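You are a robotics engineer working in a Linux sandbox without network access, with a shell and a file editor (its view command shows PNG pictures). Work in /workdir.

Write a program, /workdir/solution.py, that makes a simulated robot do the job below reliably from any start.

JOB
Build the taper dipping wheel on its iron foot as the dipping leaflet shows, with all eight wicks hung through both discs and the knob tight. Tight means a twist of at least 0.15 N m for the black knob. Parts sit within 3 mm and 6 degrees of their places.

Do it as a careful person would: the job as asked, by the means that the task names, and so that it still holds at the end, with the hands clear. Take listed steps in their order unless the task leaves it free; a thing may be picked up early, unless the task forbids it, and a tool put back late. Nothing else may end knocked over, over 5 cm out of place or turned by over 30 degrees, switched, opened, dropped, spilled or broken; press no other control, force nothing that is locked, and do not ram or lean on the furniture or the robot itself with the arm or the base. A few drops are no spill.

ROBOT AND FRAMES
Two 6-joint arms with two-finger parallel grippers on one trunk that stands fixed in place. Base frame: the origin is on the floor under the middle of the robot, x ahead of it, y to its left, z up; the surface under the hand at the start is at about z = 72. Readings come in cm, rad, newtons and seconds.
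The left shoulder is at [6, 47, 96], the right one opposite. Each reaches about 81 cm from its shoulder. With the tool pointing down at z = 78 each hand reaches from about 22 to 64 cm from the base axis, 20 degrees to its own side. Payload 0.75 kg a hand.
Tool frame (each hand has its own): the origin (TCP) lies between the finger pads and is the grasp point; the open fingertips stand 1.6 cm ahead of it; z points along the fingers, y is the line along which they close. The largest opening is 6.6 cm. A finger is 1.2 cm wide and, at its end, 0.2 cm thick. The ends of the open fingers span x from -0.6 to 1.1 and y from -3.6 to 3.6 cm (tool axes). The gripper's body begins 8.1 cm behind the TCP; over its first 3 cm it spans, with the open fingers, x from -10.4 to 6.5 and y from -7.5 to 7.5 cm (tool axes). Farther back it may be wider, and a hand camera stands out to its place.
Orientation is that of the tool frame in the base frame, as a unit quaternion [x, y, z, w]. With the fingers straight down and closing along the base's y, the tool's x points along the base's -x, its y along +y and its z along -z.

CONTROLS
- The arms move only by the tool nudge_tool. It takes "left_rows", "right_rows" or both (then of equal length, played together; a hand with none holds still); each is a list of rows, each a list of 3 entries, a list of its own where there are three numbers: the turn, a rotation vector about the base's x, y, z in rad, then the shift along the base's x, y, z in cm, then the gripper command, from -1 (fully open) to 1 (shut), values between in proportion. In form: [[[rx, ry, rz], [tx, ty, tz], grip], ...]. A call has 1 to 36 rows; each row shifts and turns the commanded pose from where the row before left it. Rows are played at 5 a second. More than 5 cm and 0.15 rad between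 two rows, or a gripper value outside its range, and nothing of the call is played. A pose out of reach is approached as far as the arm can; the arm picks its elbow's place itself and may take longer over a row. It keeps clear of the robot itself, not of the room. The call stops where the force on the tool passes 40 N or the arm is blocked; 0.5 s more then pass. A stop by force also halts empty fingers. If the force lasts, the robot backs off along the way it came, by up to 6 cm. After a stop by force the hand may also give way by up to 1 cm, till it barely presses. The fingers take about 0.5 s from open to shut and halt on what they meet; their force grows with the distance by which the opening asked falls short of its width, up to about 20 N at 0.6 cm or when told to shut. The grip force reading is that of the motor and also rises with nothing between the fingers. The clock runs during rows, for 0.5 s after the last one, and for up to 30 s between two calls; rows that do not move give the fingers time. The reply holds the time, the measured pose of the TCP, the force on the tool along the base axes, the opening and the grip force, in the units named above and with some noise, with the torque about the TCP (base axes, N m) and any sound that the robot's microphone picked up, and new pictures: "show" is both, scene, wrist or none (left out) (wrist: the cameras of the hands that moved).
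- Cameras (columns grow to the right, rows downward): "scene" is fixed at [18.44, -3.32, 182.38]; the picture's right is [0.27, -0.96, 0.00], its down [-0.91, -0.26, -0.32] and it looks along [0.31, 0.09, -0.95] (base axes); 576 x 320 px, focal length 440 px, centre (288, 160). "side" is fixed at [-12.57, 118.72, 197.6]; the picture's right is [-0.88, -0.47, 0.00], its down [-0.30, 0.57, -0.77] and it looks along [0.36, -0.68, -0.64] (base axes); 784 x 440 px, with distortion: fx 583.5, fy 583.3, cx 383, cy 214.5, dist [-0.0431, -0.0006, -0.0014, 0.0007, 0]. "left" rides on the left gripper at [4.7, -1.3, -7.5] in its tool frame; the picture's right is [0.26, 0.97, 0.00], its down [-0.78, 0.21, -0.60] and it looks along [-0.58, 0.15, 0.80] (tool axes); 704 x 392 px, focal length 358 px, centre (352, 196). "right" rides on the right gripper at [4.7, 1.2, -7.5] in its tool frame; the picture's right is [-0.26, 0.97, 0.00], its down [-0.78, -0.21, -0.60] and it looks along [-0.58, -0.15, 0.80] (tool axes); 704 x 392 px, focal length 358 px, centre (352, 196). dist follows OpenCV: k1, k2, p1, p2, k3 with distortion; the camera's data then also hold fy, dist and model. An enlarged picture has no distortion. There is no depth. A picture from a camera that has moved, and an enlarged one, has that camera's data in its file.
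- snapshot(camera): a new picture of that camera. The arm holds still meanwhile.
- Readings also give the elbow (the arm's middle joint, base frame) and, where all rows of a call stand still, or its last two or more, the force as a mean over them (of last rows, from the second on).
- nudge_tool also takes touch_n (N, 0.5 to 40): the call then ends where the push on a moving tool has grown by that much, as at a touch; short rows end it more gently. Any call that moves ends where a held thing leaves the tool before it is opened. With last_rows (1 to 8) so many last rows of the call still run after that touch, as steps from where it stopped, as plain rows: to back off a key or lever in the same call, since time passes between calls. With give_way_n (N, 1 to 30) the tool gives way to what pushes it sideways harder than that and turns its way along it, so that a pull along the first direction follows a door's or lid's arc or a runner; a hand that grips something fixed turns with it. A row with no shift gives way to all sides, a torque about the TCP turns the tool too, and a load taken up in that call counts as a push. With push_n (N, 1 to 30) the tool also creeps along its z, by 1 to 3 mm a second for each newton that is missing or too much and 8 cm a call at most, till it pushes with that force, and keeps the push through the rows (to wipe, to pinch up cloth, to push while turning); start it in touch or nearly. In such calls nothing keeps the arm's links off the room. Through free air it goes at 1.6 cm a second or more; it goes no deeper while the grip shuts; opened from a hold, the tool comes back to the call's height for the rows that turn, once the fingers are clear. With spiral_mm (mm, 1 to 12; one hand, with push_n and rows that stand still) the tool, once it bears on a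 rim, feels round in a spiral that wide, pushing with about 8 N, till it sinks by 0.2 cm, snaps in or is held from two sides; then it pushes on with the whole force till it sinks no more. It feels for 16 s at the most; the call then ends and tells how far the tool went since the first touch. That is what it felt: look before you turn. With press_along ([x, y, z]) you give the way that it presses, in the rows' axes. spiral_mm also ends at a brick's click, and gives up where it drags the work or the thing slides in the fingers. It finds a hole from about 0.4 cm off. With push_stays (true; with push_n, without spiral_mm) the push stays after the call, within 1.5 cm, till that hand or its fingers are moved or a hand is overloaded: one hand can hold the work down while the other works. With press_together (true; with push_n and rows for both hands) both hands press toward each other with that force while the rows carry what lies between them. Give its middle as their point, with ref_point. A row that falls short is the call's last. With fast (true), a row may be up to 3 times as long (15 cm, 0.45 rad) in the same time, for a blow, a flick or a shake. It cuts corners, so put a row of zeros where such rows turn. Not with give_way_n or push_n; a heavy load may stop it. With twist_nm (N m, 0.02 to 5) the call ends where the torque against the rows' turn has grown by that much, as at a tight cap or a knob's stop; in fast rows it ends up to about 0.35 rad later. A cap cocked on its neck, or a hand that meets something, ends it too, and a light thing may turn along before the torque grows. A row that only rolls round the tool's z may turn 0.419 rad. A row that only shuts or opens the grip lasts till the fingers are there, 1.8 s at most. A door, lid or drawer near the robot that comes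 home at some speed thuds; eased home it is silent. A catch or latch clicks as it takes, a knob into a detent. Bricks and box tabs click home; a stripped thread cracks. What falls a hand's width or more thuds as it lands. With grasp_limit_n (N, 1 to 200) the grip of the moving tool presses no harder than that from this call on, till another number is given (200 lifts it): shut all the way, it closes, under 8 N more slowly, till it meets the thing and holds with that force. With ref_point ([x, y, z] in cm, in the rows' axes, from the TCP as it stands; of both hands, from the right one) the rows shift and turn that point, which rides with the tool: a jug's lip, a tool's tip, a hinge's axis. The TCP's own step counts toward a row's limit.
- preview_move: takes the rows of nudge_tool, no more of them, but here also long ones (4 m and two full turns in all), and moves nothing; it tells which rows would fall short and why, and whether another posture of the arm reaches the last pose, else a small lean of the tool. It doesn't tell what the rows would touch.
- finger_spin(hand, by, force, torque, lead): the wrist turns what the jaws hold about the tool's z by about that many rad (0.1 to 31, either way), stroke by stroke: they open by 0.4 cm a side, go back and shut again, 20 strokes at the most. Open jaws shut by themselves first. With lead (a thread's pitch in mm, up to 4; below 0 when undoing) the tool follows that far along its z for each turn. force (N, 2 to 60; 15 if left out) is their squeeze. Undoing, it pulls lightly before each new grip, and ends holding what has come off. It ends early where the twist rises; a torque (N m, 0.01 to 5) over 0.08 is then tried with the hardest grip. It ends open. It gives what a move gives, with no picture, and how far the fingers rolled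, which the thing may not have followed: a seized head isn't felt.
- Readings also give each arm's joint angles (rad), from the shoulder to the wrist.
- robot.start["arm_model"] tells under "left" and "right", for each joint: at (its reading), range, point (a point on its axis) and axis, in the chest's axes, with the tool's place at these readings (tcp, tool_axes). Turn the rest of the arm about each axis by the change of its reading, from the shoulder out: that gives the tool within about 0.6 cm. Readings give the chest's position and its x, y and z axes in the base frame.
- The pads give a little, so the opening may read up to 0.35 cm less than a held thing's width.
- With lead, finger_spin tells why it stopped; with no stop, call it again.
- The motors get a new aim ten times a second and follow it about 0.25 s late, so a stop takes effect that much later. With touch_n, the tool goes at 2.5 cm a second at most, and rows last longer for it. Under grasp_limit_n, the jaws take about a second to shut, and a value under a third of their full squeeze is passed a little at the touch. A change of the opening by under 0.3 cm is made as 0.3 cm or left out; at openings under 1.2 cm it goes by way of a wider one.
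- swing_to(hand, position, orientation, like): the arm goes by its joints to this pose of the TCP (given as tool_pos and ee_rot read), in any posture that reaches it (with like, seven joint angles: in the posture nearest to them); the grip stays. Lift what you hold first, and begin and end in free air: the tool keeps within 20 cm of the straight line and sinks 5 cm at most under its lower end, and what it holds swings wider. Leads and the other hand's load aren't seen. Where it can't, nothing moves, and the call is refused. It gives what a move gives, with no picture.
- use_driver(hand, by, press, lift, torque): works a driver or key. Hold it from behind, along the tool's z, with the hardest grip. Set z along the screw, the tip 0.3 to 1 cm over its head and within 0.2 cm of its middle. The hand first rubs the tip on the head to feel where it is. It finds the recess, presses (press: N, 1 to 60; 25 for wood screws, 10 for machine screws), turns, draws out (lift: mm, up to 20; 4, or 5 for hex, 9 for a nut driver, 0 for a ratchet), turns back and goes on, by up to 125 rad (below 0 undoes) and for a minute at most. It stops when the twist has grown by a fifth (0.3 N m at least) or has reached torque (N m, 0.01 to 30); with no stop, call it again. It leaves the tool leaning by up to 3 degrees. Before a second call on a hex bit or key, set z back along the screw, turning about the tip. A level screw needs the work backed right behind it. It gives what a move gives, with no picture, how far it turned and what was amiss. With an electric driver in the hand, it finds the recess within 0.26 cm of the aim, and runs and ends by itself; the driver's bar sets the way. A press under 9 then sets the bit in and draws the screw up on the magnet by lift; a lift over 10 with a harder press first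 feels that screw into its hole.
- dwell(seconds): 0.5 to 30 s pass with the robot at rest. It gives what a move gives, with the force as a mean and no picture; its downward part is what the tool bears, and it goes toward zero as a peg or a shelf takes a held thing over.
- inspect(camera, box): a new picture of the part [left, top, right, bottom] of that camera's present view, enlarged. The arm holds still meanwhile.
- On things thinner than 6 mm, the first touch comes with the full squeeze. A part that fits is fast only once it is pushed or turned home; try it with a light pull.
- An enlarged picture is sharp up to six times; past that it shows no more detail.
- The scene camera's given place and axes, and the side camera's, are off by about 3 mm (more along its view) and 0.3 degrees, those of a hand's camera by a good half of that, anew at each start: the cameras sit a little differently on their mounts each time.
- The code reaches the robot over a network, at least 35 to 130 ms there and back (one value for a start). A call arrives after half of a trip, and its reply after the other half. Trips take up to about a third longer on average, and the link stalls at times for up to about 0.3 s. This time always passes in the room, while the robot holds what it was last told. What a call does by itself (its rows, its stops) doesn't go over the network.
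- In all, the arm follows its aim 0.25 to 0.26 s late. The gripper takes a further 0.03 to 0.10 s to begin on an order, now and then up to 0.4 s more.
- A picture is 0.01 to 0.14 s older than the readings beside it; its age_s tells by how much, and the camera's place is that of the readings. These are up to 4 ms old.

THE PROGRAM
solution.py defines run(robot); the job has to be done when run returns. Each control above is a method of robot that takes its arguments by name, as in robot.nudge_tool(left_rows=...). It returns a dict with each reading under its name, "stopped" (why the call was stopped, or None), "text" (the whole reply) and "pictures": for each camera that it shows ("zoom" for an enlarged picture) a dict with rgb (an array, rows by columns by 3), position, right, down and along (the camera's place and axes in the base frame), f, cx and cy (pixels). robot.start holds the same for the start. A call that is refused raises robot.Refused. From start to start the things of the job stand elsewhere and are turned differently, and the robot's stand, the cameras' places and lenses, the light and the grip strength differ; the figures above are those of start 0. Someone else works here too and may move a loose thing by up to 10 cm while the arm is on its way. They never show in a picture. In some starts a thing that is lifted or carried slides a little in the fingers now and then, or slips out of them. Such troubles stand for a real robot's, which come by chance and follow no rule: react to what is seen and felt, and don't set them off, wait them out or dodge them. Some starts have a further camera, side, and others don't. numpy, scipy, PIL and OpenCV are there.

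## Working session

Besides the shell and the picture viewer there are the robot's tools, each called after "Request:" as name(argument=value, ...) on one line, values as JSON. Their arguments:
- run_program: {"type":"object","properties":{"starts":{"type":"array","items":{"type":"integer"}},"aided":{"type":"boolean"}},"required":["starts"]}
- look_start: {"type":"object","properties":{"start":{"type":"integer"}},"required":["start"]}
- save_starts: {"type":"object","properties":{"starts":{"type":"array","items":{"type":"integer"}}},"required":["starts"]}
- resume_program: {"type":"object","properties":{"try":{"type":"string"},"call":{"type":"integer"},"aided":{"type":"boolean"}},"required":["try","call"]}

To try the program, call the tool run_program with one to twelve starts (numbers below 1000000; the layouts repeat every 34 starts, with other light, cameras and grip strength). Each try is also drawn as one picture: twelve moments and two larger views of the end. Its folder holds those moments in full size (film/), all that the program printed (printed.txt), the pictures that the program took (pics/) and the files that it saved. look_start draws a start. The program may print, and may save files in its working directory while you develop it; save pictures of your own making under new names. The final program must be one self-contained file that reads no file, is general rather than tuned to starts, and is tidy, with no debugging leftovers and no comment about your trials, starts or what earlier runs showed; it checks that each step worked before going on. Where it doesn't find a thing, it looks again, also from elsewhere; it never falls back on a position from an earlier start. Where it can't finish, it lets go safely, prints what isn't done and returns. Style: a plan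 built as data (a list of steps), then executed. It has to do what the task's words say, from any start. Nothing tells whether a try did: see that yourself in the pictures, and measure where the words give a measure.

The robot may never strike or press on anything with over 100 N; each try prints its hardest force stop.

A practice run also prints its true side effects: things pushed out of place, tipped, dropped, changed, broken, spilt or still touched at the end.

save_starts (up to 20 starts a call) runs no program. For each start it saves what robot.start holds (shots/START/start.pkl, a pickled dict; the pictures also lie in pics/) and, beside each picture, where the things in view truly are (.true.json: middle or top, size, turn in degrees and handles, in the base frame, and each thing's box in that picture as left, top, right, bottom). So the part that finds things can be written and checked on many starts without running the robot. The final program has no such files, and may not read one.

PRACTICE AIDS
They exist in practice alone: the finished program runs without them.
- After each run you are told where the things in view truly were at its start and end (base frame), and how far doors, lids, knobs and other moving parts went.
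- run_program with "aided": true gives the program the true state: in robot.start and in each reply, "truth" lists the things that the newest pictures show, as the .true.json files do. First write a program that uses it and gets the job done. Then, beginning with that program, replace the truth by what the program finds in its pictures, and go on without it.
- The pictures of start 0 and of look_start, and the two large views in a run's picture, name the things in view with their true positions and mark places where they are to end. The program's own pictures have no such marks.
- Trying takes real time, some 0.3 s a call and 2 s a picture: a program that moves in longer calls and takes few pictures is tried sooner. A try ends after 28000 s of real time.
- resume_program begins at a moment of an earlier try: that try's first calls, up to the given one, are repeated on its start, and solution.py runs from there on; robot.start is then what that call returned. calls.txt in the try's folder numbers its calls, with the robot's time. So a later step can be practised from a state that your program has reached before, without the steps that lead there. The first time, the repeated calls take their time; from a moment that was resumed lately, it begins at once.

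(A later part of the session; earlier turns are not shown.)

```bash
cd /workdir && ls && wc -l src/*.py dev/*.py
```

```text
bak
build.py
dev
mont.py
pics
runs
shots
solution.py
src
start0
    87 src/a_geom.py
   171 src/b_shape.py
   118 src/c_parts.py
    66 src/c_parts_kinds.py
   204 src/d_fit.py
    84 src/e_arm.py
   120 src/f_belief.py
   142 src/g_hand.py
   194 src/h_move.py
   283 src/i_look.py
   236 src/j_work.py
    79 src/k_knob.py
   190 src/l_job.py
    49 src/m_plan.py
    48 dev/dims.py
     7 dev/ed.py
    43 dev/fitarm.py
   143 dev/hooks.py
    51 dev/kin.py
    32 dev/lib.py
    67 dev/mock.py
    28 dev/replay.py
    45 dev/x_a.py
     4 dev/x_b.py
    19 dev/x_find.py
    27 dev/x_k.py
    20 dev/x_k2.py
    23 dev/x_survey.py
  2580 total
```

```bash
cd /workdir && cat src/a_geom.py src/b_shape.py src/c_parts.py src/c_parts_kinds.py
```

```text
"""Builds the taper dipping wheel with two camera-guided arms.  Units: cm, rad, N."""
import functools
import itertools
from dataclasses import dataclass, replace

import cv2
import numpy as np
from scipy.linalg import block_diag
from scipy.spatial import ConvexHull
from scipy.spatial.transform import Rotation

DEG = np.pi / 180
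UP = np.array([0.0, 0.0, 1.0])


# ---------------------------------------------------------------- rigid motions

def pose(rotation=None, place=None):
    m = np.eye(4)
    if rotation is not None:
        m[:3, :3] = rotation
    if place is not None:
        m[:3, 3] = place
    return m


def shift(x=0.0, y=0.0, z=0.0):
    return pose(place=(x, y, z))


def turn_y(angle):
    c, s = np.cos(angle), np.sin(angle)
    return np.array([[c, 0, s, 0], [0, 1, 0, 0], [-s, 0, c, 0], [0, 0, 0, 1.0]])


def turn_z(angle):
    c, s = np.cos(angle), np.sin(angle)
    return np.array([[c, -s, 0, 0], [s, c, 0, 0], [0, 0, 1, 0], [0, 0, 0, 1.0]])


def inverse(m):
    return pose(m[:3, :3].T, -m[:3, :3].T @ m[:3, 3])


def carry(m, points):
    return np.asarray(points) @ m[:3, :3].T + m[:3, 3]


def nudged(m, twist):
    """The pose turned about its own origin and shifted; the twist is in base axes."""
    rotation = cv2.Rodrigues(np.array(twist[:3], float))[0]
    return pose(rotation @ m[:3, :3], m[:3, 3] + twist[3:])


def between(a, b):
    """The twist that nudges pose a to pose b."""
    return np.r_[Rotation.from_matrix(b[:3, :3] @ a[:3, :3].T).as_rotvec(), b[:3, 3] - a[:3, 3]]


def unit(v):
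    return v / (np.linalg.norm(v, axis=-1, keepdims=True) + 1e-12)


def wrap(angle, period=2 * np.pi):
    return (angle + period / 2) % period - period / 2


def yaw_of(m):
    return np.arctan2(m[1, 0] - m[0, 1], m[0, 0] + m[1, 1])


def tilt_of(m):
    return np.arccos(np.clip(m[2, 2], -1, 1))


def spread(turn, place):
    """A covariance of a twist; each argument is one deviation or three."""
    return np.diag(np.r_[np.broadcast_to(turn, 3), np.broadcast_to(place, 3)] ** 2)


def both(m):
    """Carries a twist from a pose's own axes to the base axes."""
    return np.kron(np.eye(2), m[:3, :3])


def raised(m, height):
    return shift(z=height) @ m


# ---------------------------------------------------------------- solids and shapes

FINE_STEP = 0.18


class Block:
    """A convex solid, given by its corners."""

    def __init__(self, corners):
        self.corners = np.asarray(corners, float)
        self.planes = np.unique(ConvexHull(self.corners).equations.round(6), axis=0)

    def skin(self, step):
        """Points along the solid's edges and diagonals."""
        faces = ConvexHull(self.corners).simplices
        pairs = {tuple(sorted((f[k - 1], f[k]))) for f in faces for k in range(3)}
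        return np.vstack([np.linspace(a, b, int(np.linalg.norm(b - a) / step) + 2)
                          for a, b in self.corners[list(pairs)]])

    def distance(self, points):
        return (points @ self.planes[:, :3].T + self.planes[:, 3]).max(-1)

    def hides(self, eye, points, grow):
        height = self.planes[:, :3] @ eye + self.planes[:, 3] - grow
        rate = (points - eye) @ self.planes[:, :3].T
        reach = -height / np.where(np.abs(rate) < 1e-9, 1e-9, rate)
        enter = np.where(rate < 0, reach, 0).max(1)
        leave = np.where(rate >= 0, reach, 1).min(1)
        return np.maximum(enter, 0) < np.minimum(leave, 1)


def box(x, y, z):
    return Block(list(itertools.product(x, y, z)))


class Drum:
    """A solid cylinder about the z axis."""

    def __init__(self, radius, low, high):
        self.radius, self.low, self.high = radius, low, high
        self.corners = self.skin(max(high - low, radius / 2))

    def skin(self, step):
        angles = np.linspace(0, 2 * np.pi, max(6, int(2 * np.pi * self.radius / min(step, self.radius / 2))), endpoint=False)
        levels = np.linspace(self.low, self.high, int((self.high - self.low) / step) + 2)
        return np.array([[self.radius * np.cos(a), self.radius * np.sin(a), z] for a in angles for z in levels])

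    def distance(self, points):
        out = np.hypot(points[..., 0], points[..., 1]) - self.radius
        over = np.maximum(self.low - points[..., 2], points[..., 2] - self.high)
        return np.where((out > 0) & (over > 0), np.hypot(out, over), np.maximum(out, over))

    def hides(self, eye, points, grow):
        ray = points - eye
        a = ray[:, 0] ** 2 + ray[:, 1] ** 2 + 1e-12
        b = ray[:, :2] @ eye[:2]
        gap = b * b - a * (eye[:2] @ eye[:2] - (self.radius + grow) ** 2)
        root = np.sqrt(np.maximum(gap, 0))
        rise = np.where(np.abs(ray[:, 2]) < 1e-9, 1e-9, ray[:, 2])
        low, high = (self.low - grow - eye[2]) / rise, (self.high + grow - eye[2]) / rise
        enter = np.maximum(np.maximum((-b - root) / a, np.minimum(low, high)), 0)
        leave = np.minimum(np.minimum((-b + root) / a, np.maximum(low, high)), 1)
        return (gap > 0) & (enter < leave)


class Shape:
    """The edges that a thing shows in a picture, and the solids that it fills.

    An edge that lies in a recess has a `mouth`: the height at which its visibility is judged.
    An edge's `worth` tells how surely it shows; a `fine` one counts only in a close view.
    The true edges may waver round these by the shape's `slack`.
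    """

    def __init__(self, *solids, slack=0.0):
        self.solids, self.slack = list(solids), slack
        self.rings, self.lines, self.flanks, self.shoulders = [], [], [], []
        self.cache = {}

    def corners(self):
        return np.vstack([solid.corners for solid in self.solids])

    def skin(self):
        return np.unique(np.vstack([s.skin(np.clip(np.ptp(s.corners, axis=0).min() / 2, 0.8, 2.0))
                                    for s in self.solids]).round(2), axis=0)

    def ball(self):
        """The middle and the radius of a ball round the solids."""
        middle = (self.corners.min(0) + self.corners.max(0)) / 2
        return middle, np.linalg.norm(self.corners - middle, axis=1).max()

    def distance(self, points):
        return np.min([solid.distance(points) for solid in self.solids], axis=0)

    def ring(self, radius, z, centre=(0, 0), mouth=None, worth=1.0, fine=False):
        self.rings.append((radius, z, centre, z if mouth is None else mouth, worth, fine))

    def line(self, a, b, mouth=None, worth=1.0, fine=False):
        self.lines.append((np.array(a, float), np.array(b, float), mouth, worth, fine))

    def outline(self, x, y, z, **more):
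        corners = [(x[0], y[0], z), (x[1], y[0], z), (x[1], y[1], z), (x[0], y[1], z)]
        for k in range(4):
            self.line(corners[k - 1], corners[k], **more)

    def square(self, half, z, **more):
        self.outline((-half, half), (-half, half), z, **more)

    def uprights(self, x, y, z, **more):
        for a, b in itertools.product(x, y):
            self.line((a, b, z[0]), (a, b, z[1]), **more)

    def flank(self, radius, low, high, radius_high=None, worth=1.0):
        self.flanks.append((radius, low, radius if radius_high is None else radius_high, high, worth))

    def shoulder(self, radius, top, rounding, worth=1.0):
        self.shoulders.append((radius - rounding, top - rounding, rounding, worth))

    def fixed_edges(self, step):
        if step not in self.cache:
            rows = [np.zeros((0, 8))]
            for radius, z, centre, mouth, worth, fine in self.rings:
                if fine and step > FINE_STEP:
                    continue
                a = np.linspace(0, 2 * np.pi, max(8, int(2 * np.pi * radius / step)), endpoint=False)
                c, s, one = np.cos(a), np.sin(a), np.ones_like(a)
                rows.append(np.c_[centre[0] + radius * c, centre[1] + radius * s, z * one,
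                                  -s, c, 0 * one, mouth * one, worth * one])
            rows += [self.along(a, b, step, mouth, worth) for a, b, mouth, worth, fine in self.lines
                     if not fine or step <= FINE_STEP]
            self.cache[step] = np.vstack(rows)
        return self.cache[step]

    @staticmethod
    def along(a, b, step, mouth, worth):
        count = max(2, int(np.linalg.norm(b - a) / step))
        points = a + np.outer((np.arange(count) + 1) / (count + 1), b - a)
        one = np.ones(count)
        return np.c_[points, np.outer(one, unit(b - a)),
                     points[:, 2] if mouth is None else mouth * one, worth * one]

    def edges(self, eye, step):
        """Rows of point, tangent, mouth and worth of the edges that face an eye in the shape's frame."""
        rows = [self.fixed_edges(step)]
        bearing, far = np.arctan2(eye[1], eye[0]), np.hypot(eye[0], eye[1]) + 1e-9
        for r0, z0, r1, z1, worth in self.flanks:
            cosine = (r0 + (r1 - r0) * (eye[2] - z0) / (z1 - z0)) / far
            if abs(cosine) < 0.9:
                for a in (bearing + np.arccos(cosine), bearing - np.arccos(cosine)):
                    c, s = np.cos(a), np.sin(a)
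                    rows.append(self.along(np.array([r0 * c, r0 * s, z0]), np.array([r1 * c, r1 * s, z1]),
                                           step, None, worth))
        for radius, z, rounding, worth in self.shoulders:
            a = np.linspace(0, 2 * np.pi, max(8, int(2 * np.pi * radius / step)), endpoint=False)
            out = np.c_[np.cos(a), np.sin(a), 0 * a]
            core, tangent = radius * out + z * UP, np.cross(UP, out)
            normal = unit(np.cross(tangent, core - eye))
            normal *= np.sign(((out + UP) * normal).sum(1))[:, None]
            points = core + rounding * normal
            skyline = (normal[:, 2] > 0) & ((normal * out).sum(1) > 0)
            rows.append(np.c_[points, tangent, points[:, 2], worth + 0 * a][skyline])
        rows = np.vstack(rows)
        probes = rows[:, [0, 1, 6]]
        seen = (rows[:, 6] - rows[:, 2]) * (eye[2] - rows[:, 6]) >= 0
        for solid in self.solids:
            seen &= ~solid.hides(eye, probes, -0.02)
        return rows[seen]


# ---------------------------------------------------------------- the parts
# Each part's frame has its origin at its lower end and z along its axis.

TABLE, MAT, LIFT = 72.0, 0.6, 3.0
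BORE, HUB, HOLE_CIRCLE = 0.73, 1.5, 4.5
FOOT_PLATE, FOOT_TOP = 1.45, 3.45
POST_HALF, COLLAR_TOP, POST_SHOULDER, POST_TOP = 0.7, 3.0, 13.4, 14.5
WICK_SHANK, WICK_LENGTH, WICK_HEAD = 9.0, 10.5, 0.74
RACK_TOP, RACK_POST = 10.85, (-6.0, 5.0)
RACK_HOLES = [(x, y) for x in (3.0, 8.0) for y in (-7.5, -2.5, 2.5, 7.5)]


def disc_shape(radius, plate, height, holes):
    shape = Shape(Drum(radius, 0, plate), Drum(HUB, plate, height))
    shape.ring(radius, 0, worth=0.7, fine=plate < 0.4)
    shape.ring(radius, plate)
    shape.ring(HUB, height, worth=0.7)
    shape.ring(HUB, plate, worth=0.4)
    shape.flank(HUB, plate, height)
    shape.square(BORE, height, worth=1.5)
    for angle in np.arange(holes) * np.pi / 4:
        centre = HOLE_CIRCLE * np.cos(angle), HOLE_CIRCLE * np.sin(angle)
        shape.ring(0.45, plate - 0.12, centre, mouth=plate)
        shape.ring(0.57, plate, centre, worth=0.4, fine=True)
    return shape


def foot_shape():
    boss = (-1.7, 1.7)
    shape = Shape(Drum(7, 0, 1.0), Drum(6.55, 1.0, FOOT_PLATE), box(boss, boss, (FOOT_PLATE, FOOT_TOP)))
    shape.ring(7, 0, worth=0.2)
    shape.shoulder(7, FOOT_PLATE, 0.45)
    shape.flank(7, 0, 1.0)
    shape.square(1.7, FOOT_TOP)
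    shape.square(1.7, FOOT_PLATE)
    shape.uprights(boss, boss, (FOOT_PLATE, FOOT_TOP))
    shape.square(0.85, FOOT_TOP, worth=0.6, fine=True)
    shape.square(BORE, FOOT_TOP - 0.12, mouth=FOOT_TOP)
    return shape


def sleeve_shape():
    shape = Shape(Drum(1.4, 0, 4.6))
    shape.flank(1.4, 0, 4.6)
    for z in (0, 4.6):
        shape.ring(1.4, z)
        shape.square(BORE, z, worth=1.5)
    return shape


def post_shape():
    side = (-POST_HALF, POST_HALF)
    shape = Shape(Drum(1.4, 2.4, COLLAR_TOP), box(side, side, (0, 13.2)), Drum(0.26, 13.2, POST_TOP))
    shape.ring(1.4, 2.4, worth=0.7)
    shape.ring(1.4, COLLAR_TOP)
    shape.flank(1.4, 2.4, COLLAR_TOP)
    shape.uprights(side, side, (COLLAR_TOP, 13.2))
    shape.uprights(side, side, (0.2, 2.4))
    shape.square(POST_HALF, COLLAR_TOP, worth=0.5)
    shape.square(POST_HALF, 13.2)
    shape.square(0.55, POST_SHOULDER, worth=0.5, fine=True)
    shape.flank(0.26, POST_SHOULDER, POST_TOP - 0.1)
    shape.ring(0.2, POST_TOP, fine=True)
    return shape


def wick_shape():
    shape = Shape(Drum(WICK_HEAD, WICK_SHANK, 10.25), Drum(0.3, 0.4, WICK_SHANK))
    shape.flank(WICK_HEAD, WICK_SHANK + 0.1, 10.2)
    shape.ring(WICK_HEAD, WICK_SHANK + 0.04, worth=0.6)
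    shape.shoulder(WICK_HEAD, 10.4, 0.25, worth=0.4)
    shape.flank(0.3, 1.35, WICK_SHANK)
    shape.ring(0.3, 1.34, fine=True)
    shape.flank(0.32, 0.5, 1.3)
    shape.flank(0.05, 0, 0.47, 0.32, worth=2.0)
    return shape


def knob_shape():
    shape = Shape(Drum(1.65, 1.39, 2.78), Drum(1.19, 0, 1.39), Drum(1.1, 2.78, 2.97), slack=0.055)
    shape.ring(1.19, 0, worth=1.5)
    shape.flank(1.19, 0, 1.39, worth=1.5)
    shape.flank(1.745, 1.39, 2.78)
    shape.ring(1.69, 1.39, worth=0.5)
    shape.ring(1.69, 2.78)
    return shape


def rack_shape():
    board, shelf = ((-10.5, 10.5), (-11, 11)), ((1.0, 10.0), (-10.5, 10.5))
    holder = [(c - 1.71, c + 1.71) for c in RACK_POST]
    under = RACK_TOP - 0.6
    shape = Shape(box(*board, (0, MAT)), box(*shelf, (under, RACK_TOP)), box(*holder, (MAT, 2.6)),
                  box(shelf[0], (9.72, 10.5), (MAT, under)), box(shelf[0], (-10.5, -9.72), (MAT, under)))
    shape.outline(*board, 0, worth=0.3)
    shape.outline(*board, MAT - 0.04, worth=0.7)
    shape.outline(*shelf, RACK_TOP)
    shape.outline(*shelf, under)
    shape.uprights(shelf[0], (-10.5, -9.72, 9.72, 10.5), (MAT, under))
    shape.outline(*holder, 2.6)
    shape.outline(*holder, MAT, worth=0.4)
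    shape.uprights(*holder, (MAT, 2.6))
    return shape


def leaflet_shape():
    corners = [(0, -20.8, 0.3), (0, 20.8, 0.3), (14.7, 20.8, 26.0), (14.7, -20.8, 26.0)]
    shape = Shape(Block(corners + [(17, -20.8, 0), (17, 20.8, 0)]))
    for k in range(4):
        shape.line(corners[k - 1], corners[k])
    return shape


LEAFLET, FOOT, RACK, POST, WICK = leaflet_shape(), foot_shape(), rack_shape(), post_shape(), wick_shape()
RED, BLUE, WHITE = disc_shape(5.6, 0.6, 2.0, 8), disc_shape(5.6, 0.6, 2.2, 8), disc_shape(4.6, 0.3, 1.7, 0)
SLEEVE, KNOB = sleeve_shape(), knob_shape()


# ---------------------------------------------------------------- kinds of things

# Each paint is told by its redness, blueness and lightness beside those of the table.
PAINTS = {
    "green": lambda r, b, light: (abs(r) < 0.06) & (abs(b) < 0.09) & (light > -0.6),
    "red": lambda r, b, light: (r > 0.3) & (b + 0.3 * r > 0.15) & (light > -0.9),
    "blue": lambda r, b, light: (b - r > 0.17) & (b > 0.22),
    "white": lambda r, b, light: (b + r > 0.14) & (abs(b - r) < 0.2) & (b > 0) & (light > 0.1),
    "black": lambda r, b, light: (b + r > 0.14) & (abs(b - r) < 0.2) & (b > 0) & (light < 0.05),
    "steel": lambda r, b, light: (b + r > 0.14) & (abs(b - r) < 0.2) & (b > 0),
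    "wood": lambda r, b, light: (r > 0.1) & (b < -0.06) & (b + 0.8 * r < 0.09 + 0.3 * np.maximum(light, 0)),
}


@dataclass(frozen=True, eq=False)
class Kind:
    """How a kind of thing looks, how it may rest and where it is gripped."""
    shape: Shape
    girth: float  # the radius that tells its distance in a picture
    paint: str
    area: tuple  # the least and the most of its paint that shows, in square cm
    spot: tuple  # the middle of that paint over the floor
    rests: list  # its poses on the floor
    rock: float  # how far it may be tipped from those
    width: float = 0.0
    ledge: float = 0.0  # the fingertips stay above this height
    square: bool = False  # it fits its seat only at quarter turns
    flat: bool = False  # it is gripped only on its faces
    stands: list = None  # the poses in which it may be put down
    flip: np.ndarray = None  # turns it end over end, if its ends are alike


def turned(rest, first, last, step):
    return [turn_z(yaw * DEG) @ rest for yaw in np.arange(first, last, step)]


def lying(middle, height, slope=0.0):
    """On its side, with a point of its axis at a height over the floor."""
    return shift(z=height) @ turn_y(np.pi / 2 + slope * DEG) @ shift(z=-middle)


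UPRIGHT = np.eye(4)
LYING_POST, LYING_KNOB, LYING_WICK = lying(7.2, 1.1, 3.7), lying(1.8, 1.65), lying(5.8, 0.57, -2.6)
DISC_RESTS = turned(UPRIGHT, 0, 90, 7.5)
KINDS = {
    "foot": Kind(FOOT, 7.0, "black", (90, 260), 1.4, turned(UPRIGHT, -45, 45, 7.5), 0.002),
    "rack": Kind(RACK, 4.0, "wood", (130, 520), 10.0, turned(shift(-5), -30, 31, 4), 0.002),
    "leaflet": Kind(LEAFLET, 2.0, "white", (400, 2600), 13.0, turned(shift(-7), -30, 31, 3), 0.002),
    "post": Kind(POST, 5.0, "steel", (13, 50), 1.2, turned(LYING_POST, 0, 360, 5), 0.05, 1.4, 9.8, True, True,
                 turned(LYING_POST, 0, 360, 45)),
    "red disc": Kind(RED, 5.6, "red", (55, 150), 0.6, DISC_RESTS, 0.06, 3.0, 0.85, True, stands=[UPRIGHT]),
    "blue disc": Kind(BLUE, 5.6, "blue", (55, 150), 0.6, DISC_RESTS, 0.06, 3.0, 0.9, True, stands=[UPRIGHT]),
    "white keeper": Kind(WHITE, 4.6, "white", (35, 100), 0.4, DISC_RESTS, 0.06, 3.0, 0.55, True, stands=[UPRIGHT]),
    "sleeve": Kind(SLEEVE, 1.4, "wood", (3, 32), 2.0, turned(UPRIGHT, 0, 90, 15) + turned(lying(2.3, 1.4), 0, 180, 10),
                   0.03, 2.8, 2.0, True, stands=[UPRIGHT], flip=shift(z=4.6) @ turn_y(np.pi)),
    "knob": Kind(KNOB, 1.4, "black", (4.5, 22), 1.8, [UPRIGHT, lying(1.5, 1.5, 90)] + turned(LYING_KNOB, 0, 360, 12),
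                 0.04, 3.4, 1.5, stands=[UPRIGHT] + turned(LYING_KNOB, 0, 360, 45)),
    "wick": Kind(WICK, 1.5, "wood", (3, 20), 0.5, turned(LYING_WICK, 0, 360, 5), 0.04, 1.48, 9.25,
                 stands=turned(LYING_WICK, 0, 360, 45)),
}


def new_parts():
    return [Part(name, kind) for name, kind in KINDS.items() for _ in range(8 if name == "wick" else 1)]
```

```bash
cd /workdir && cat src/d_fit.py src/e_arm.py src/f_belief.py
```

```text
# ---------------------------------------------------------------- fitting shapes to pictures

EDGE_STEP = 2.5


@dataclass(eq=False)
class Body:
    """A shape at a pose.  What lies within its margin counts as hidden by it."""
    shape: Shape
    pose: np.ndarray
    margin: float = 0.08

    @property
    def middle(self):
        return carry(self.pose, self.shape.ball[0])


class Lens:
    """A pinhole camera at a pose.  Its screens ride with it: they are its own fingers."""

    def __init__(self, camera_pose, f, centre, size, screens=()):
        self.pose, self.f, self.centre, self.size = camera_pose, f, np.asarray(centre), np.asarray(size)
        self.screens = list(screens)

    @property
    def eye(self):
        return self.pose[:3, 3]

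    def project(self, points):
        local = carry(inverse(self.pose), points)
        depth = np.maximum(local[..., 2], 0.5)
        return local[..., :2] / depth[..., None] * self.f + self.centre, depth

    def on_level(self, pixels, z):
        flat = (np.asarray(pixels, float) - self.centre) / self.f
        rays = np.concatenate([flat, np.ones(flat.shape[:-1] + (1,))], -1) @ self.pose[:3, :3].T
        return self.eye + rays * ((z - self.eye[2]) / np.minimum(rays[..., 2:], -1e-3))

    def inside(self, pixels, border=3):
        return ((pixels > border) & (pixels < self.size - 1 - border)).all(-1)

    def shows(self, points, others=()):
        """Which points lie in the picture, hidden neither by the other bodies nor by the screens."""
        seen = self.inside(self.project(points)[0])
        rays = unit(points - self.eye)
        for body, frame in [(b, b.pose) for b in others] + [(b, self.pose @ b.pose) for b in self.screens]:
            middle, radius = body.shape.ball
            toward = carry(frame, middle) - self.eye
            near = seen & (toward @ toward - np.maximum(rays @ toward, 0) ** 2 < (radius + body.margin) ** 2)
            if near.any():
                back = inverse(frame)
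                eye, local = carry(back, self.eye), carry(back, points[near])
                seen[near] = ~np.any([solid.hides(eye, local, body.margin) for solid in body.shape.solids], axis=0)
        return seen

    def edges(self, body, others=(), pitch=5.0):
        """The rows of a body's edges that it shows, about `pitch` pixels apart."""
        eye = carry(inverse(body.pose), self.eye)
        step = 2 ** (np.round(2 * np.log2(pitch * np.linalg.norm(eye) / self.f)) / 2)
        rows = body.shape.edges(eye, step)
        return rows[self.shows(carry(body.pose, rows[:, [0, 1, 6]]), [b for b in others if b is not body])]


class View(Lens):
    """A picture with its lens."""

    def __init__(self, picture, camera_pose, screens=()):
        self.rgb = cv2.GaussianBlur(np.asarray(picture["rgb"], np.float32)[..., :3], (0, 0), 0.8)
        super().__init__(camera_pose, picture["f"], [picture["cx"] - 0.5, picture["cy"] - 0.5],
                         self.rgb.shape[1::-1], screens)
        self.maps = {}

    def sample(self, pixels):
        grid = pixels.astype(np.float32).reshape(len(pixels), -1, 2)
        return cv2.remap(self.rgb, grid, None, cv2.INTER_LINEAR,
                         borderMode=cv2.BORDER_REPLICATE).reshape(pixels.shape[:-1] + (3,))

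    def edge_maps(self, cell):
        """For eight directions, how surely an edge runs through each cell of the picture."""
        if cell not in self.maps:
            small = cv2.resize(self.rgb, None, fx=1 / cell, fy=1 / cell, interpolation=cv2.INTER_AREA)
            gain = np.sqrt(110 / (small.mean(2, keepdims=True) + 25)) / 8
            dx, dy = cv2.Sobel(small, -1, 1, 0) * gain, cv2.Sobel(small, -1, 0, 1) * gain
            xx, xy, yy = (dx * dx).sum(2), (dx * dy).sum(2), (dy * dy).sum(2)
            layers = []
            for a in np.arange(8) * np.pi / 8:
                power = np.abs(xx * np.cos(a) ** 2 + 2 * xy * np.cos(a) * np.sin(a) + yy * np.sin(a) ** 2)
                layers.append(power / (power + (1.6 * EDGE_STEP) ** 2) * (power / (xx + yy + 1e-6)) ** 3)
            self.maps[cell] = np.array(layers, np.float32)
        return self.maps[cell]


class Trace:
    """The edge points of a body that one view shows."""

    def __init__(self, view, body, others=(), pitch=5.0):
        self.view, self.body = view, body
        self.rows = view.edges(body, others, pitch)
        self.worth = self.rows[:, 7]
        self.update()
        ahead = self.points + 0.01 * self.rows[:, 3:6] @ body.pose[:3, :3].T
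        self.along = unit(view.project(ahead)[0] - self.pixels)
        self.normals, self.origin = self.along @ [[0, 1], [-1, 0]], self.pixels

    def update(self):
        self.points = carry(self.body.pose, self.rows[:, :3])
        self.pixels, self.depth = self.view.project(self.points)

    def search(self, reach):
        """Finds the colour steps across each edge point, within reach (cm)."""
        half = int(np.clip(max(reach, 3 * self.body.shape.slack) * self.view.f / np.median(self.depth), 4, 70)) + 2
        offsets = np.arange(-half, half + 1)
        across = self.origin[:, None] + offsets[:, None] * self.normals[:, None]
        strips = [self.view.sample(across + k * self.along[:, None]) for k in (-1.5, 0, 1.5)]
        profile = sum(strips) / 3
        slope = np.linalg.norm(profile[:, 2:] - profile[:, :-2], axis=2) / 2
        aslant = np.linalg.norm(strips[2] - strips[0], axis=2)[:, 2:-2] / 3 / (slope[:, 1:-1] + 0.3)
        slope *= np.sqrt(110 / (profile[:, 1:-1].mean(2) + 25))
        before, peak, after = slope[:, :-2], slope[:, 1:-1], slope[:, 2:]
        found = (peak > before) & (peak >= after) & self.view.inside(across[:, 2:-2], 1)
        self.offsets = offsets[2:-2] + np.clip(
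            0.5 * (before - after) / np.minimum(before - 2 * peak + after, -1e-6), -0.5, 0.5)
        self.strength = found * peak ** 3 / (peak ** 3 + EDGE_STEP ** 3) / (1 + (aslant / 0.55) ** 4)

    def match(self, blur):
        """Each point's offset to its likeliest step (px), its weight and the width of the match."""
        moved = ((self.pixels - self.origin) * self.normals).sum(1)
        width = np.hypot(max(blur, self.body.shape.slack) * self.view.f / self.depth, 0.6)
        miss = self.offsets - moved[:, None]
        likely = self.strength * np.exp(-0.5 * (miss / width[:, None]) ** 2)
        index = np.arange(len(miss)), likely.argmax(1)
        return miss[index], likely[index], width

    def gradient(self):
        """How each point moves across its edge (px) when it is shifted in the base frame."""
        flat = (self.pixels - self.view.centre) / self.view.f
        local = np.c_[self.normals, -(self.normals * flat).sum(1)]
        return local @ self.view.pose[:3, :3].T * (self.view.f / self.depth)[:, None]


def agreement(view, body, others=(), blur=0.015):
    """The share of a body's edge points that lie on an edge of the picture."""
    trace = Trace(view, body, others)
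    if trace.worth.sum() < 10:
        return 0.0
    trace.search(3 * blur)
    return trace.match(blur)[1] @ trace.worth / trace.worth.sum()


def fit(view, bodies, prior, reach, others=(), centre=None):
    """Moves the view and the bodies till their shapes lie on the picture's edges.

    `prior` is the joint covariance of their twists, the view's first, about the poses in `centre`.
    Returns the covariance that is left.
    """
    free = [view] + list(bodies)
    centre = centre or [thing.pose for thing in free]
    information = np.linalg.inv(prior)
    everything = list(dict.fromkeys(list(bodies) + list(others)))
    for blur in [b for b in reach / 2 * 0.45 ** np.arange(8) if b > 0.012] + [0.008]:
        traces = [(k, Trace(view, body, everything)) for k, body in enumerate(bodies, 1)]
        traces = [(k, trace) for k, trace in traces if len(trace.rows) > 3]
        for _, trace in traces:
            trace.search(3 * blur)
        for _ in range(4):
            total = information.copy()
            pull = -information @ np.concatenate([between(a, b.pose) for a, b in zip(centre, free)])
            for k, trace in traces:
                trace.update()
                miss, weight, width = trace.match(blur)
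                weight = weight * trace.worth / width ** 2
                gradient = trace.gradient()
                rows = np.c_[np.cross(gradient, trace.points - view.eye), -gradient,
                             np.cross(trace.points - trace.body.pose[:3, 3], gradient), gradient]
                slots = np.r_[0:6, 6 * k:6 * k + 6]
                total[np.ix_(slots, slots)] += rows.T @ (rows * weight[:, None])
                pull[slots] += rows.T @ (weight * miss)
            for thing, twist in zip(free, np.linalg.solve(total, pull).reshape(-1, 6)):
                thing.pose = nudged(thing.pose, twist)
    return np.linalg.inv(total)


def best_shift(view, bodies, reach, others=(), grain=0.12):
    """Slides the bodies' outline over a picture.  Returns the best score and the shift (cm) that gives it."""
    traces = [Trace(view, body, list(bodies) + list(others), pitch=7.0) for body in bodies]
    pixels, normals, worths, depths = (np.concatenate([getattr(t, name) for t in traces])
                                       for name in ("pixels", "normals", "worth", "depth"))
    if len(pixels) < 8:
        return 0.0, np.zeros(3)
    depth = np.median(depths)
    cell = max(1.0, 2 ** (np.round(2 * np.log2(grain * view.f / depth)) / 2))
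    half = int(reach * view.f / depth / cell) + 1
    bins = np.round(np.arctan2(normals[:, 1], normals[:, 0]) / np.pi * 8).astype(int) % 8
    spots = np.round((pixels + 0.5) / cell - 0.5).astype(int)
    padded = np.pad(view.edge_maps(cell), ((0, 0), (half + 1, half + 1), (half + 1, half + 1)), constant_values=0.1)
    score = np.zeros((2 * half + 1,) * 2, np.float32)
    for k, (u, v), worth in zip(bins, spots + 1, worths):
        score += worth * padded[k, v:v + 2 * half + 1, u:u + 2 * half + 1]
    grid = np.arange(-half, half + 1) / half
    score *= (1 - 0.1 * (grid ** 2 + grid[:, None] ** 2)) / worths.sum()
    v, u = np.unravel_index(score.argmax(), score.shape)
    return float(score[v, u]), view.pose[:3, :2] @ [u - half, v - half] * cell * depth / view.f


# ---------------------------------------------------------------- the arm's build

SHOULDER = np.array([6.0, 47.0, 96.0])
UPPER_ARM, FOREARM, WRIST_TO_TCP = np.array([5.96, 0.0, 30.0]), 30.0, 19.98
JOINT_LOW = np.array([-2.0, -1.5, 0.50, -2.8, 0.22, -2.9])
JOINT_HIGH = np.array([2.0, 1.19, 2.85, 2.8, 2.10, 2.9])
OPEN = 6.6
PINCH = np.array([0.39, 0.0, 1.3])
FINGERTIPS = np.array([[0.88, 0.04, 1.78], [-0.11, 0.0, 1.68]])


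class Linkage:
    """The kinematics of one arm: waist, shoulder, elbow, forearm roll, wrist pitch and wrist roll."""

    def __init__(self, side):
        self.sign = 1 if side == "right" else -1
        self.base = SHOULDER * [1, -self.sign, 1]

    def frames(self, q):
        s = self.sign
        waist = shift(*self.base) @ turn_z(s * q[0])
        shoulder = waist @ turn_y(q[1])
        elbow = shoulder @ shift(*UPPER_ARM) @ turn_y(q[2])
        roll = elbow @ shift(z=FOREARM) @ turn_z(s * q[3])
        pitch = roll @ turn_y(q[4])
        return waist, shoulder, elbow, roll, pitch, pitch @ turn_z(s * q[5]) @ shift(z=WRIST_TO_TCP)

    def tool(self, q):
        return self.frames(q)[5]

    def jacobian(self, q, point):
        """The twist about a point of the hand for each joint's turn."""
        frames = np.array(self.frames(q))
        axes = frames[np.arange(6), :3, [2, 1, 1, 2, 1, 2]] * np.array([self.sign, 1, 1, self.sign, 1, self.sign])[:, None]
        return np.c_[axes, np.cross(axes, point - frames[:, :3, 3])].T

    def solve(self, tool):
        """The joint angles for a pose of the tool; a pose out of reach gives a straight elbow."""
        x, y, z = tool[:3, 3] - WRIST_TO_TCP * tool[:3, 2] - self.base
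        upper, crank = np.linalg.norm(UPPER_ARM), np.arctan2(UPPER_ARM[0], UPPER_ARM[2])
        bend = np.arccos(np.clip((x * x + y * y + z * z - upper ** 2 - FOREARM ** 2) / (2 * upper * FOREARM), -1, 1))
        waist = np.arctan2(y, x)
        lift = np.arctan2(np.hypot(x, y), z) - np.arctan2(FOREARM * np.sin(bend), upper + FOREARM * np.cos(bend))
        w = (turn_z(waist) @ turn_y(lift + bend))[:3, :3].T @ tool[:3, :3]
        return np.array([self.sign * waist, lift - crank, bend + crank, self.sign * np.arctan2(w[1, 2], w[0, 2]),
                         np.arccos(np.clip(w[2, 2], -1, 1)), self.sign * np.arctan2(w[2, 1], -w[2, 0])])

    def weight(self, q):
        """The share of its largest gravity load that shoulder, elbow and wrist pitch bear."""
        frames = self.frames(q)
        out = frames[0][:3, 0]
        upper, fore, hand = unit(frames[2][:3, 3] - self.base) @ out, frames[2][:3, 2] @ out, frames[5][:3, 2] @ out
        return np.array([0.55 * upper + 0.35 * fore + 0.1 * hand, 0.75 * fore + 0.25 * hand, -frames[4][2, 0]])


def within_range(q, slack=0.0):
    return bool(np.all(q > JOINT_LOW - slack) and np.all(q < JOINT_HIGH + slack))


@functools.lru_cache(maxsize=None)
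def hand_shape(sign, opening):
    """The gripper in its tool frame.  Its first two solids are the fingers; its edges are their tips'."""
    finger = np.array([[-0.12, 0, 1.69], [0.89, 0.03, 1.79], [-0.12, 0.22, 1.69], [0.89, 0.22, 1.79],
                       [-2.5, 0.62, -4.7], [3.0, 0.62, -4.7], [-2.5, 3.3, -4.7], [3.0, 3.3, -4.7],
                       [-1.7, 0.7, -7.1], [2.3, 0.7, -7.1], [-1.7, 3.4, -7.1], [2.3, 3.4, -7.1]])
    a, b = FINGERTIPS
    outline = np.array([a + 2.5 * np.array([0.19, 0.47, -1]), a, b, b + 4 * np.array([-0.353, 0.096, -1])])
    fingers, outlines = ([(p + [0, opening / 2, 0]) * [1, side, 1] for side in (-1, 1)] for p in (finger, outline))
    shape = Shape(*map(Block, fingers), box((-2.3, 2.7), (-7.6, 7.6), (-9.8, -7.1)),
                  box((-2.8, 2.8), (-3.2, 3.2), (-22, -9.8)), box((-10.5, -2.3), (-4.4, 4.4), (-17, -9.6)),
                  box((2.7, 6.6), sorted((0.0, 2.7 * sign)), (-9.5, -7.6)))
    for points in outlines:
        for k in range(3):
            shape.line(points[k], points[k + 1])
    return shape


@functools.lru_cache(maxsize=None)
def fingertip_shape(sign, opening):
    shape = Shape()
    shape.lines = hand_shape(sign, opening).lines
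    return shape


# ---------------------------------------------------------------- what is believed

class Trouble(Exception):
    """A step did not go as it should."""


class Belief:
    """One joint covariance of the errors of arms and cameras and of the parts' poses."""

    def __init__(self):
        self.cov, self.members = np.zeros((0, 0)), []

    def enrol(self, member, cov):
        member.slot = slice(len(self.cov), len(self.cov) + len(cov))
        self.cov = block_diag(self.cov, cov)
        self.members.append(member)

    def reset(self, member, cov):
        self.cov[member.slot] = self.cov[:, member.slot] = 0
        self.loosen(member, cov)

    def loosen(self, member, cov):
        self.cov[member.slot, member.slot] += cov

    def tie(self, part, base, relative, play):
        """Sets a part on a base, so that it shares the base's doubts and has some play of its own."""
        part.pose = base.pose @ relative
        lever = np.block([[np.eye(3), np.zeros((3, 3))], [np.cross(relative[:3, 3], np.eye(3)), np.eye(3)]])
        rows = self.rows([(base, both(relative).T @ lever)])
        self.cov[part.slot] = rows @ self.cov
        self.cov[:, part.slot] = self.cov @ rows.T
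        self.loosen(part, play)

    def rows(self, links):
        rows = np.zeros((6, len(self.cov)))
        for member, block in links:
            rows[:, member.slot] = block
        return rows

    def learn(self, rows, prior, twists, left):
        """Takes in a fit that found these twists and narrowed their covariance from `prior` to `left`."""
        gain = np.linalg.solve(prior, rows @ self.cov).T
        self.cov -= gain @ (prior - left) @ gain.T
        self.cov = (self.cov + self.cov.T) / 2
        change = gain @ twists
        for member in self.members:
            member.correct(change[member.slot])


class Part(Body):
    """A thing of the job.  Its pose is None till it is found; it lies loose, sits in a seat or rides on a tool."""

    def __init__(self, name, kind):
        super().__init__(kind.shape, None)
        self.name, self.kind = name, kind
        self.holder = self.grip = self.seat = self.home = None
        self.turn, self.proud, self.lift = 0.0, 0.0, LIFT

    def links(self):
        return [(self, both(self.pose))] + (self.holder.links(self.pose[:3, 3]) if self.holder else [])

    def correct(self, twist):
        step = nudged(np.eye(4), twist)
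        if self.holder:
            self.grip = self.grip @ step
            self.follow()
        elif self.pose is not None:
            self.pose = self.pose @ step

    def follow(self):
        self.pose = self.holder.tool @ self.grip


class Eye:
    """A camera, fixed or on a hand, with the error of its mount."""

    def __init__(self, name, picture, hand=None):
        self.name, self.hand, self.error = name, hand, np.zeros(6)
        self.f, self.centre, self.size = picture["f"], (picture["cx"], picture["cy"]), picture["rgb"].shape[1::-1]
        self.mount = inverse(self.carrier()) @ self.given(picture)

    @staticmethod
    def given(picture):
        u, _, v = np.linalg.svd(np.array([picture["right"], picture["down"], picture["along"]]).T)
        return pose(u @ v, picture["position"])

    def carrier(self):
        return self.hand.reading if self.hand else np.eye(4)

    def correct(self, change):
        self.error += change

    def links(self, lens):
        if self.hand:
            return [(self, both(self.hand.tool))] + self.hand.links(lens.eye)
        return [(self, np.eye(6))]

    def placed(self, mount, tool=None):
        """The camera's true pose and its screens."""
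        mount = nudged(mount, self.error)
        if not self.hand:
            return mount, []
        fingers = Shape(*self.hand.shape(self.hand.opening if tool is None else OPEN).solids[:2])
        return (self.hand.tool if tool is None else tool) @ mount, [Body(fingers, inverse(mount), 0.12)]

    def lens(self, tool=None):
        camera_pose, screens = self.placed(self.mount, tool)
        return Lens(camera_pose, self.f, self.centre, self.size, screens)

    def view(self, picture):
        return View(picture, *self.placed(inverse(self.carrier()) @ self.given(picture)))

    def looking(self, point, distance, elevation, azimuth):
        """The tool's pose at which the camera, level, sees a point between the open fingers."""
        along = np.array([np.cos(elevation) * np.cos(azimuth), np.cos(elevation) * np.sin(azimuth), -np.sin(elevation)])
        right = np.array([-np.sin(azimuth), np.cos(azimuth), 0])
        camera = pose(np.array([right, np.cross(along, right), along]).T, point - distance * along)
        return nudged(camera, np.r_[0.12 * right, 0, 0, 0]) @ inverse(self.mount)
```

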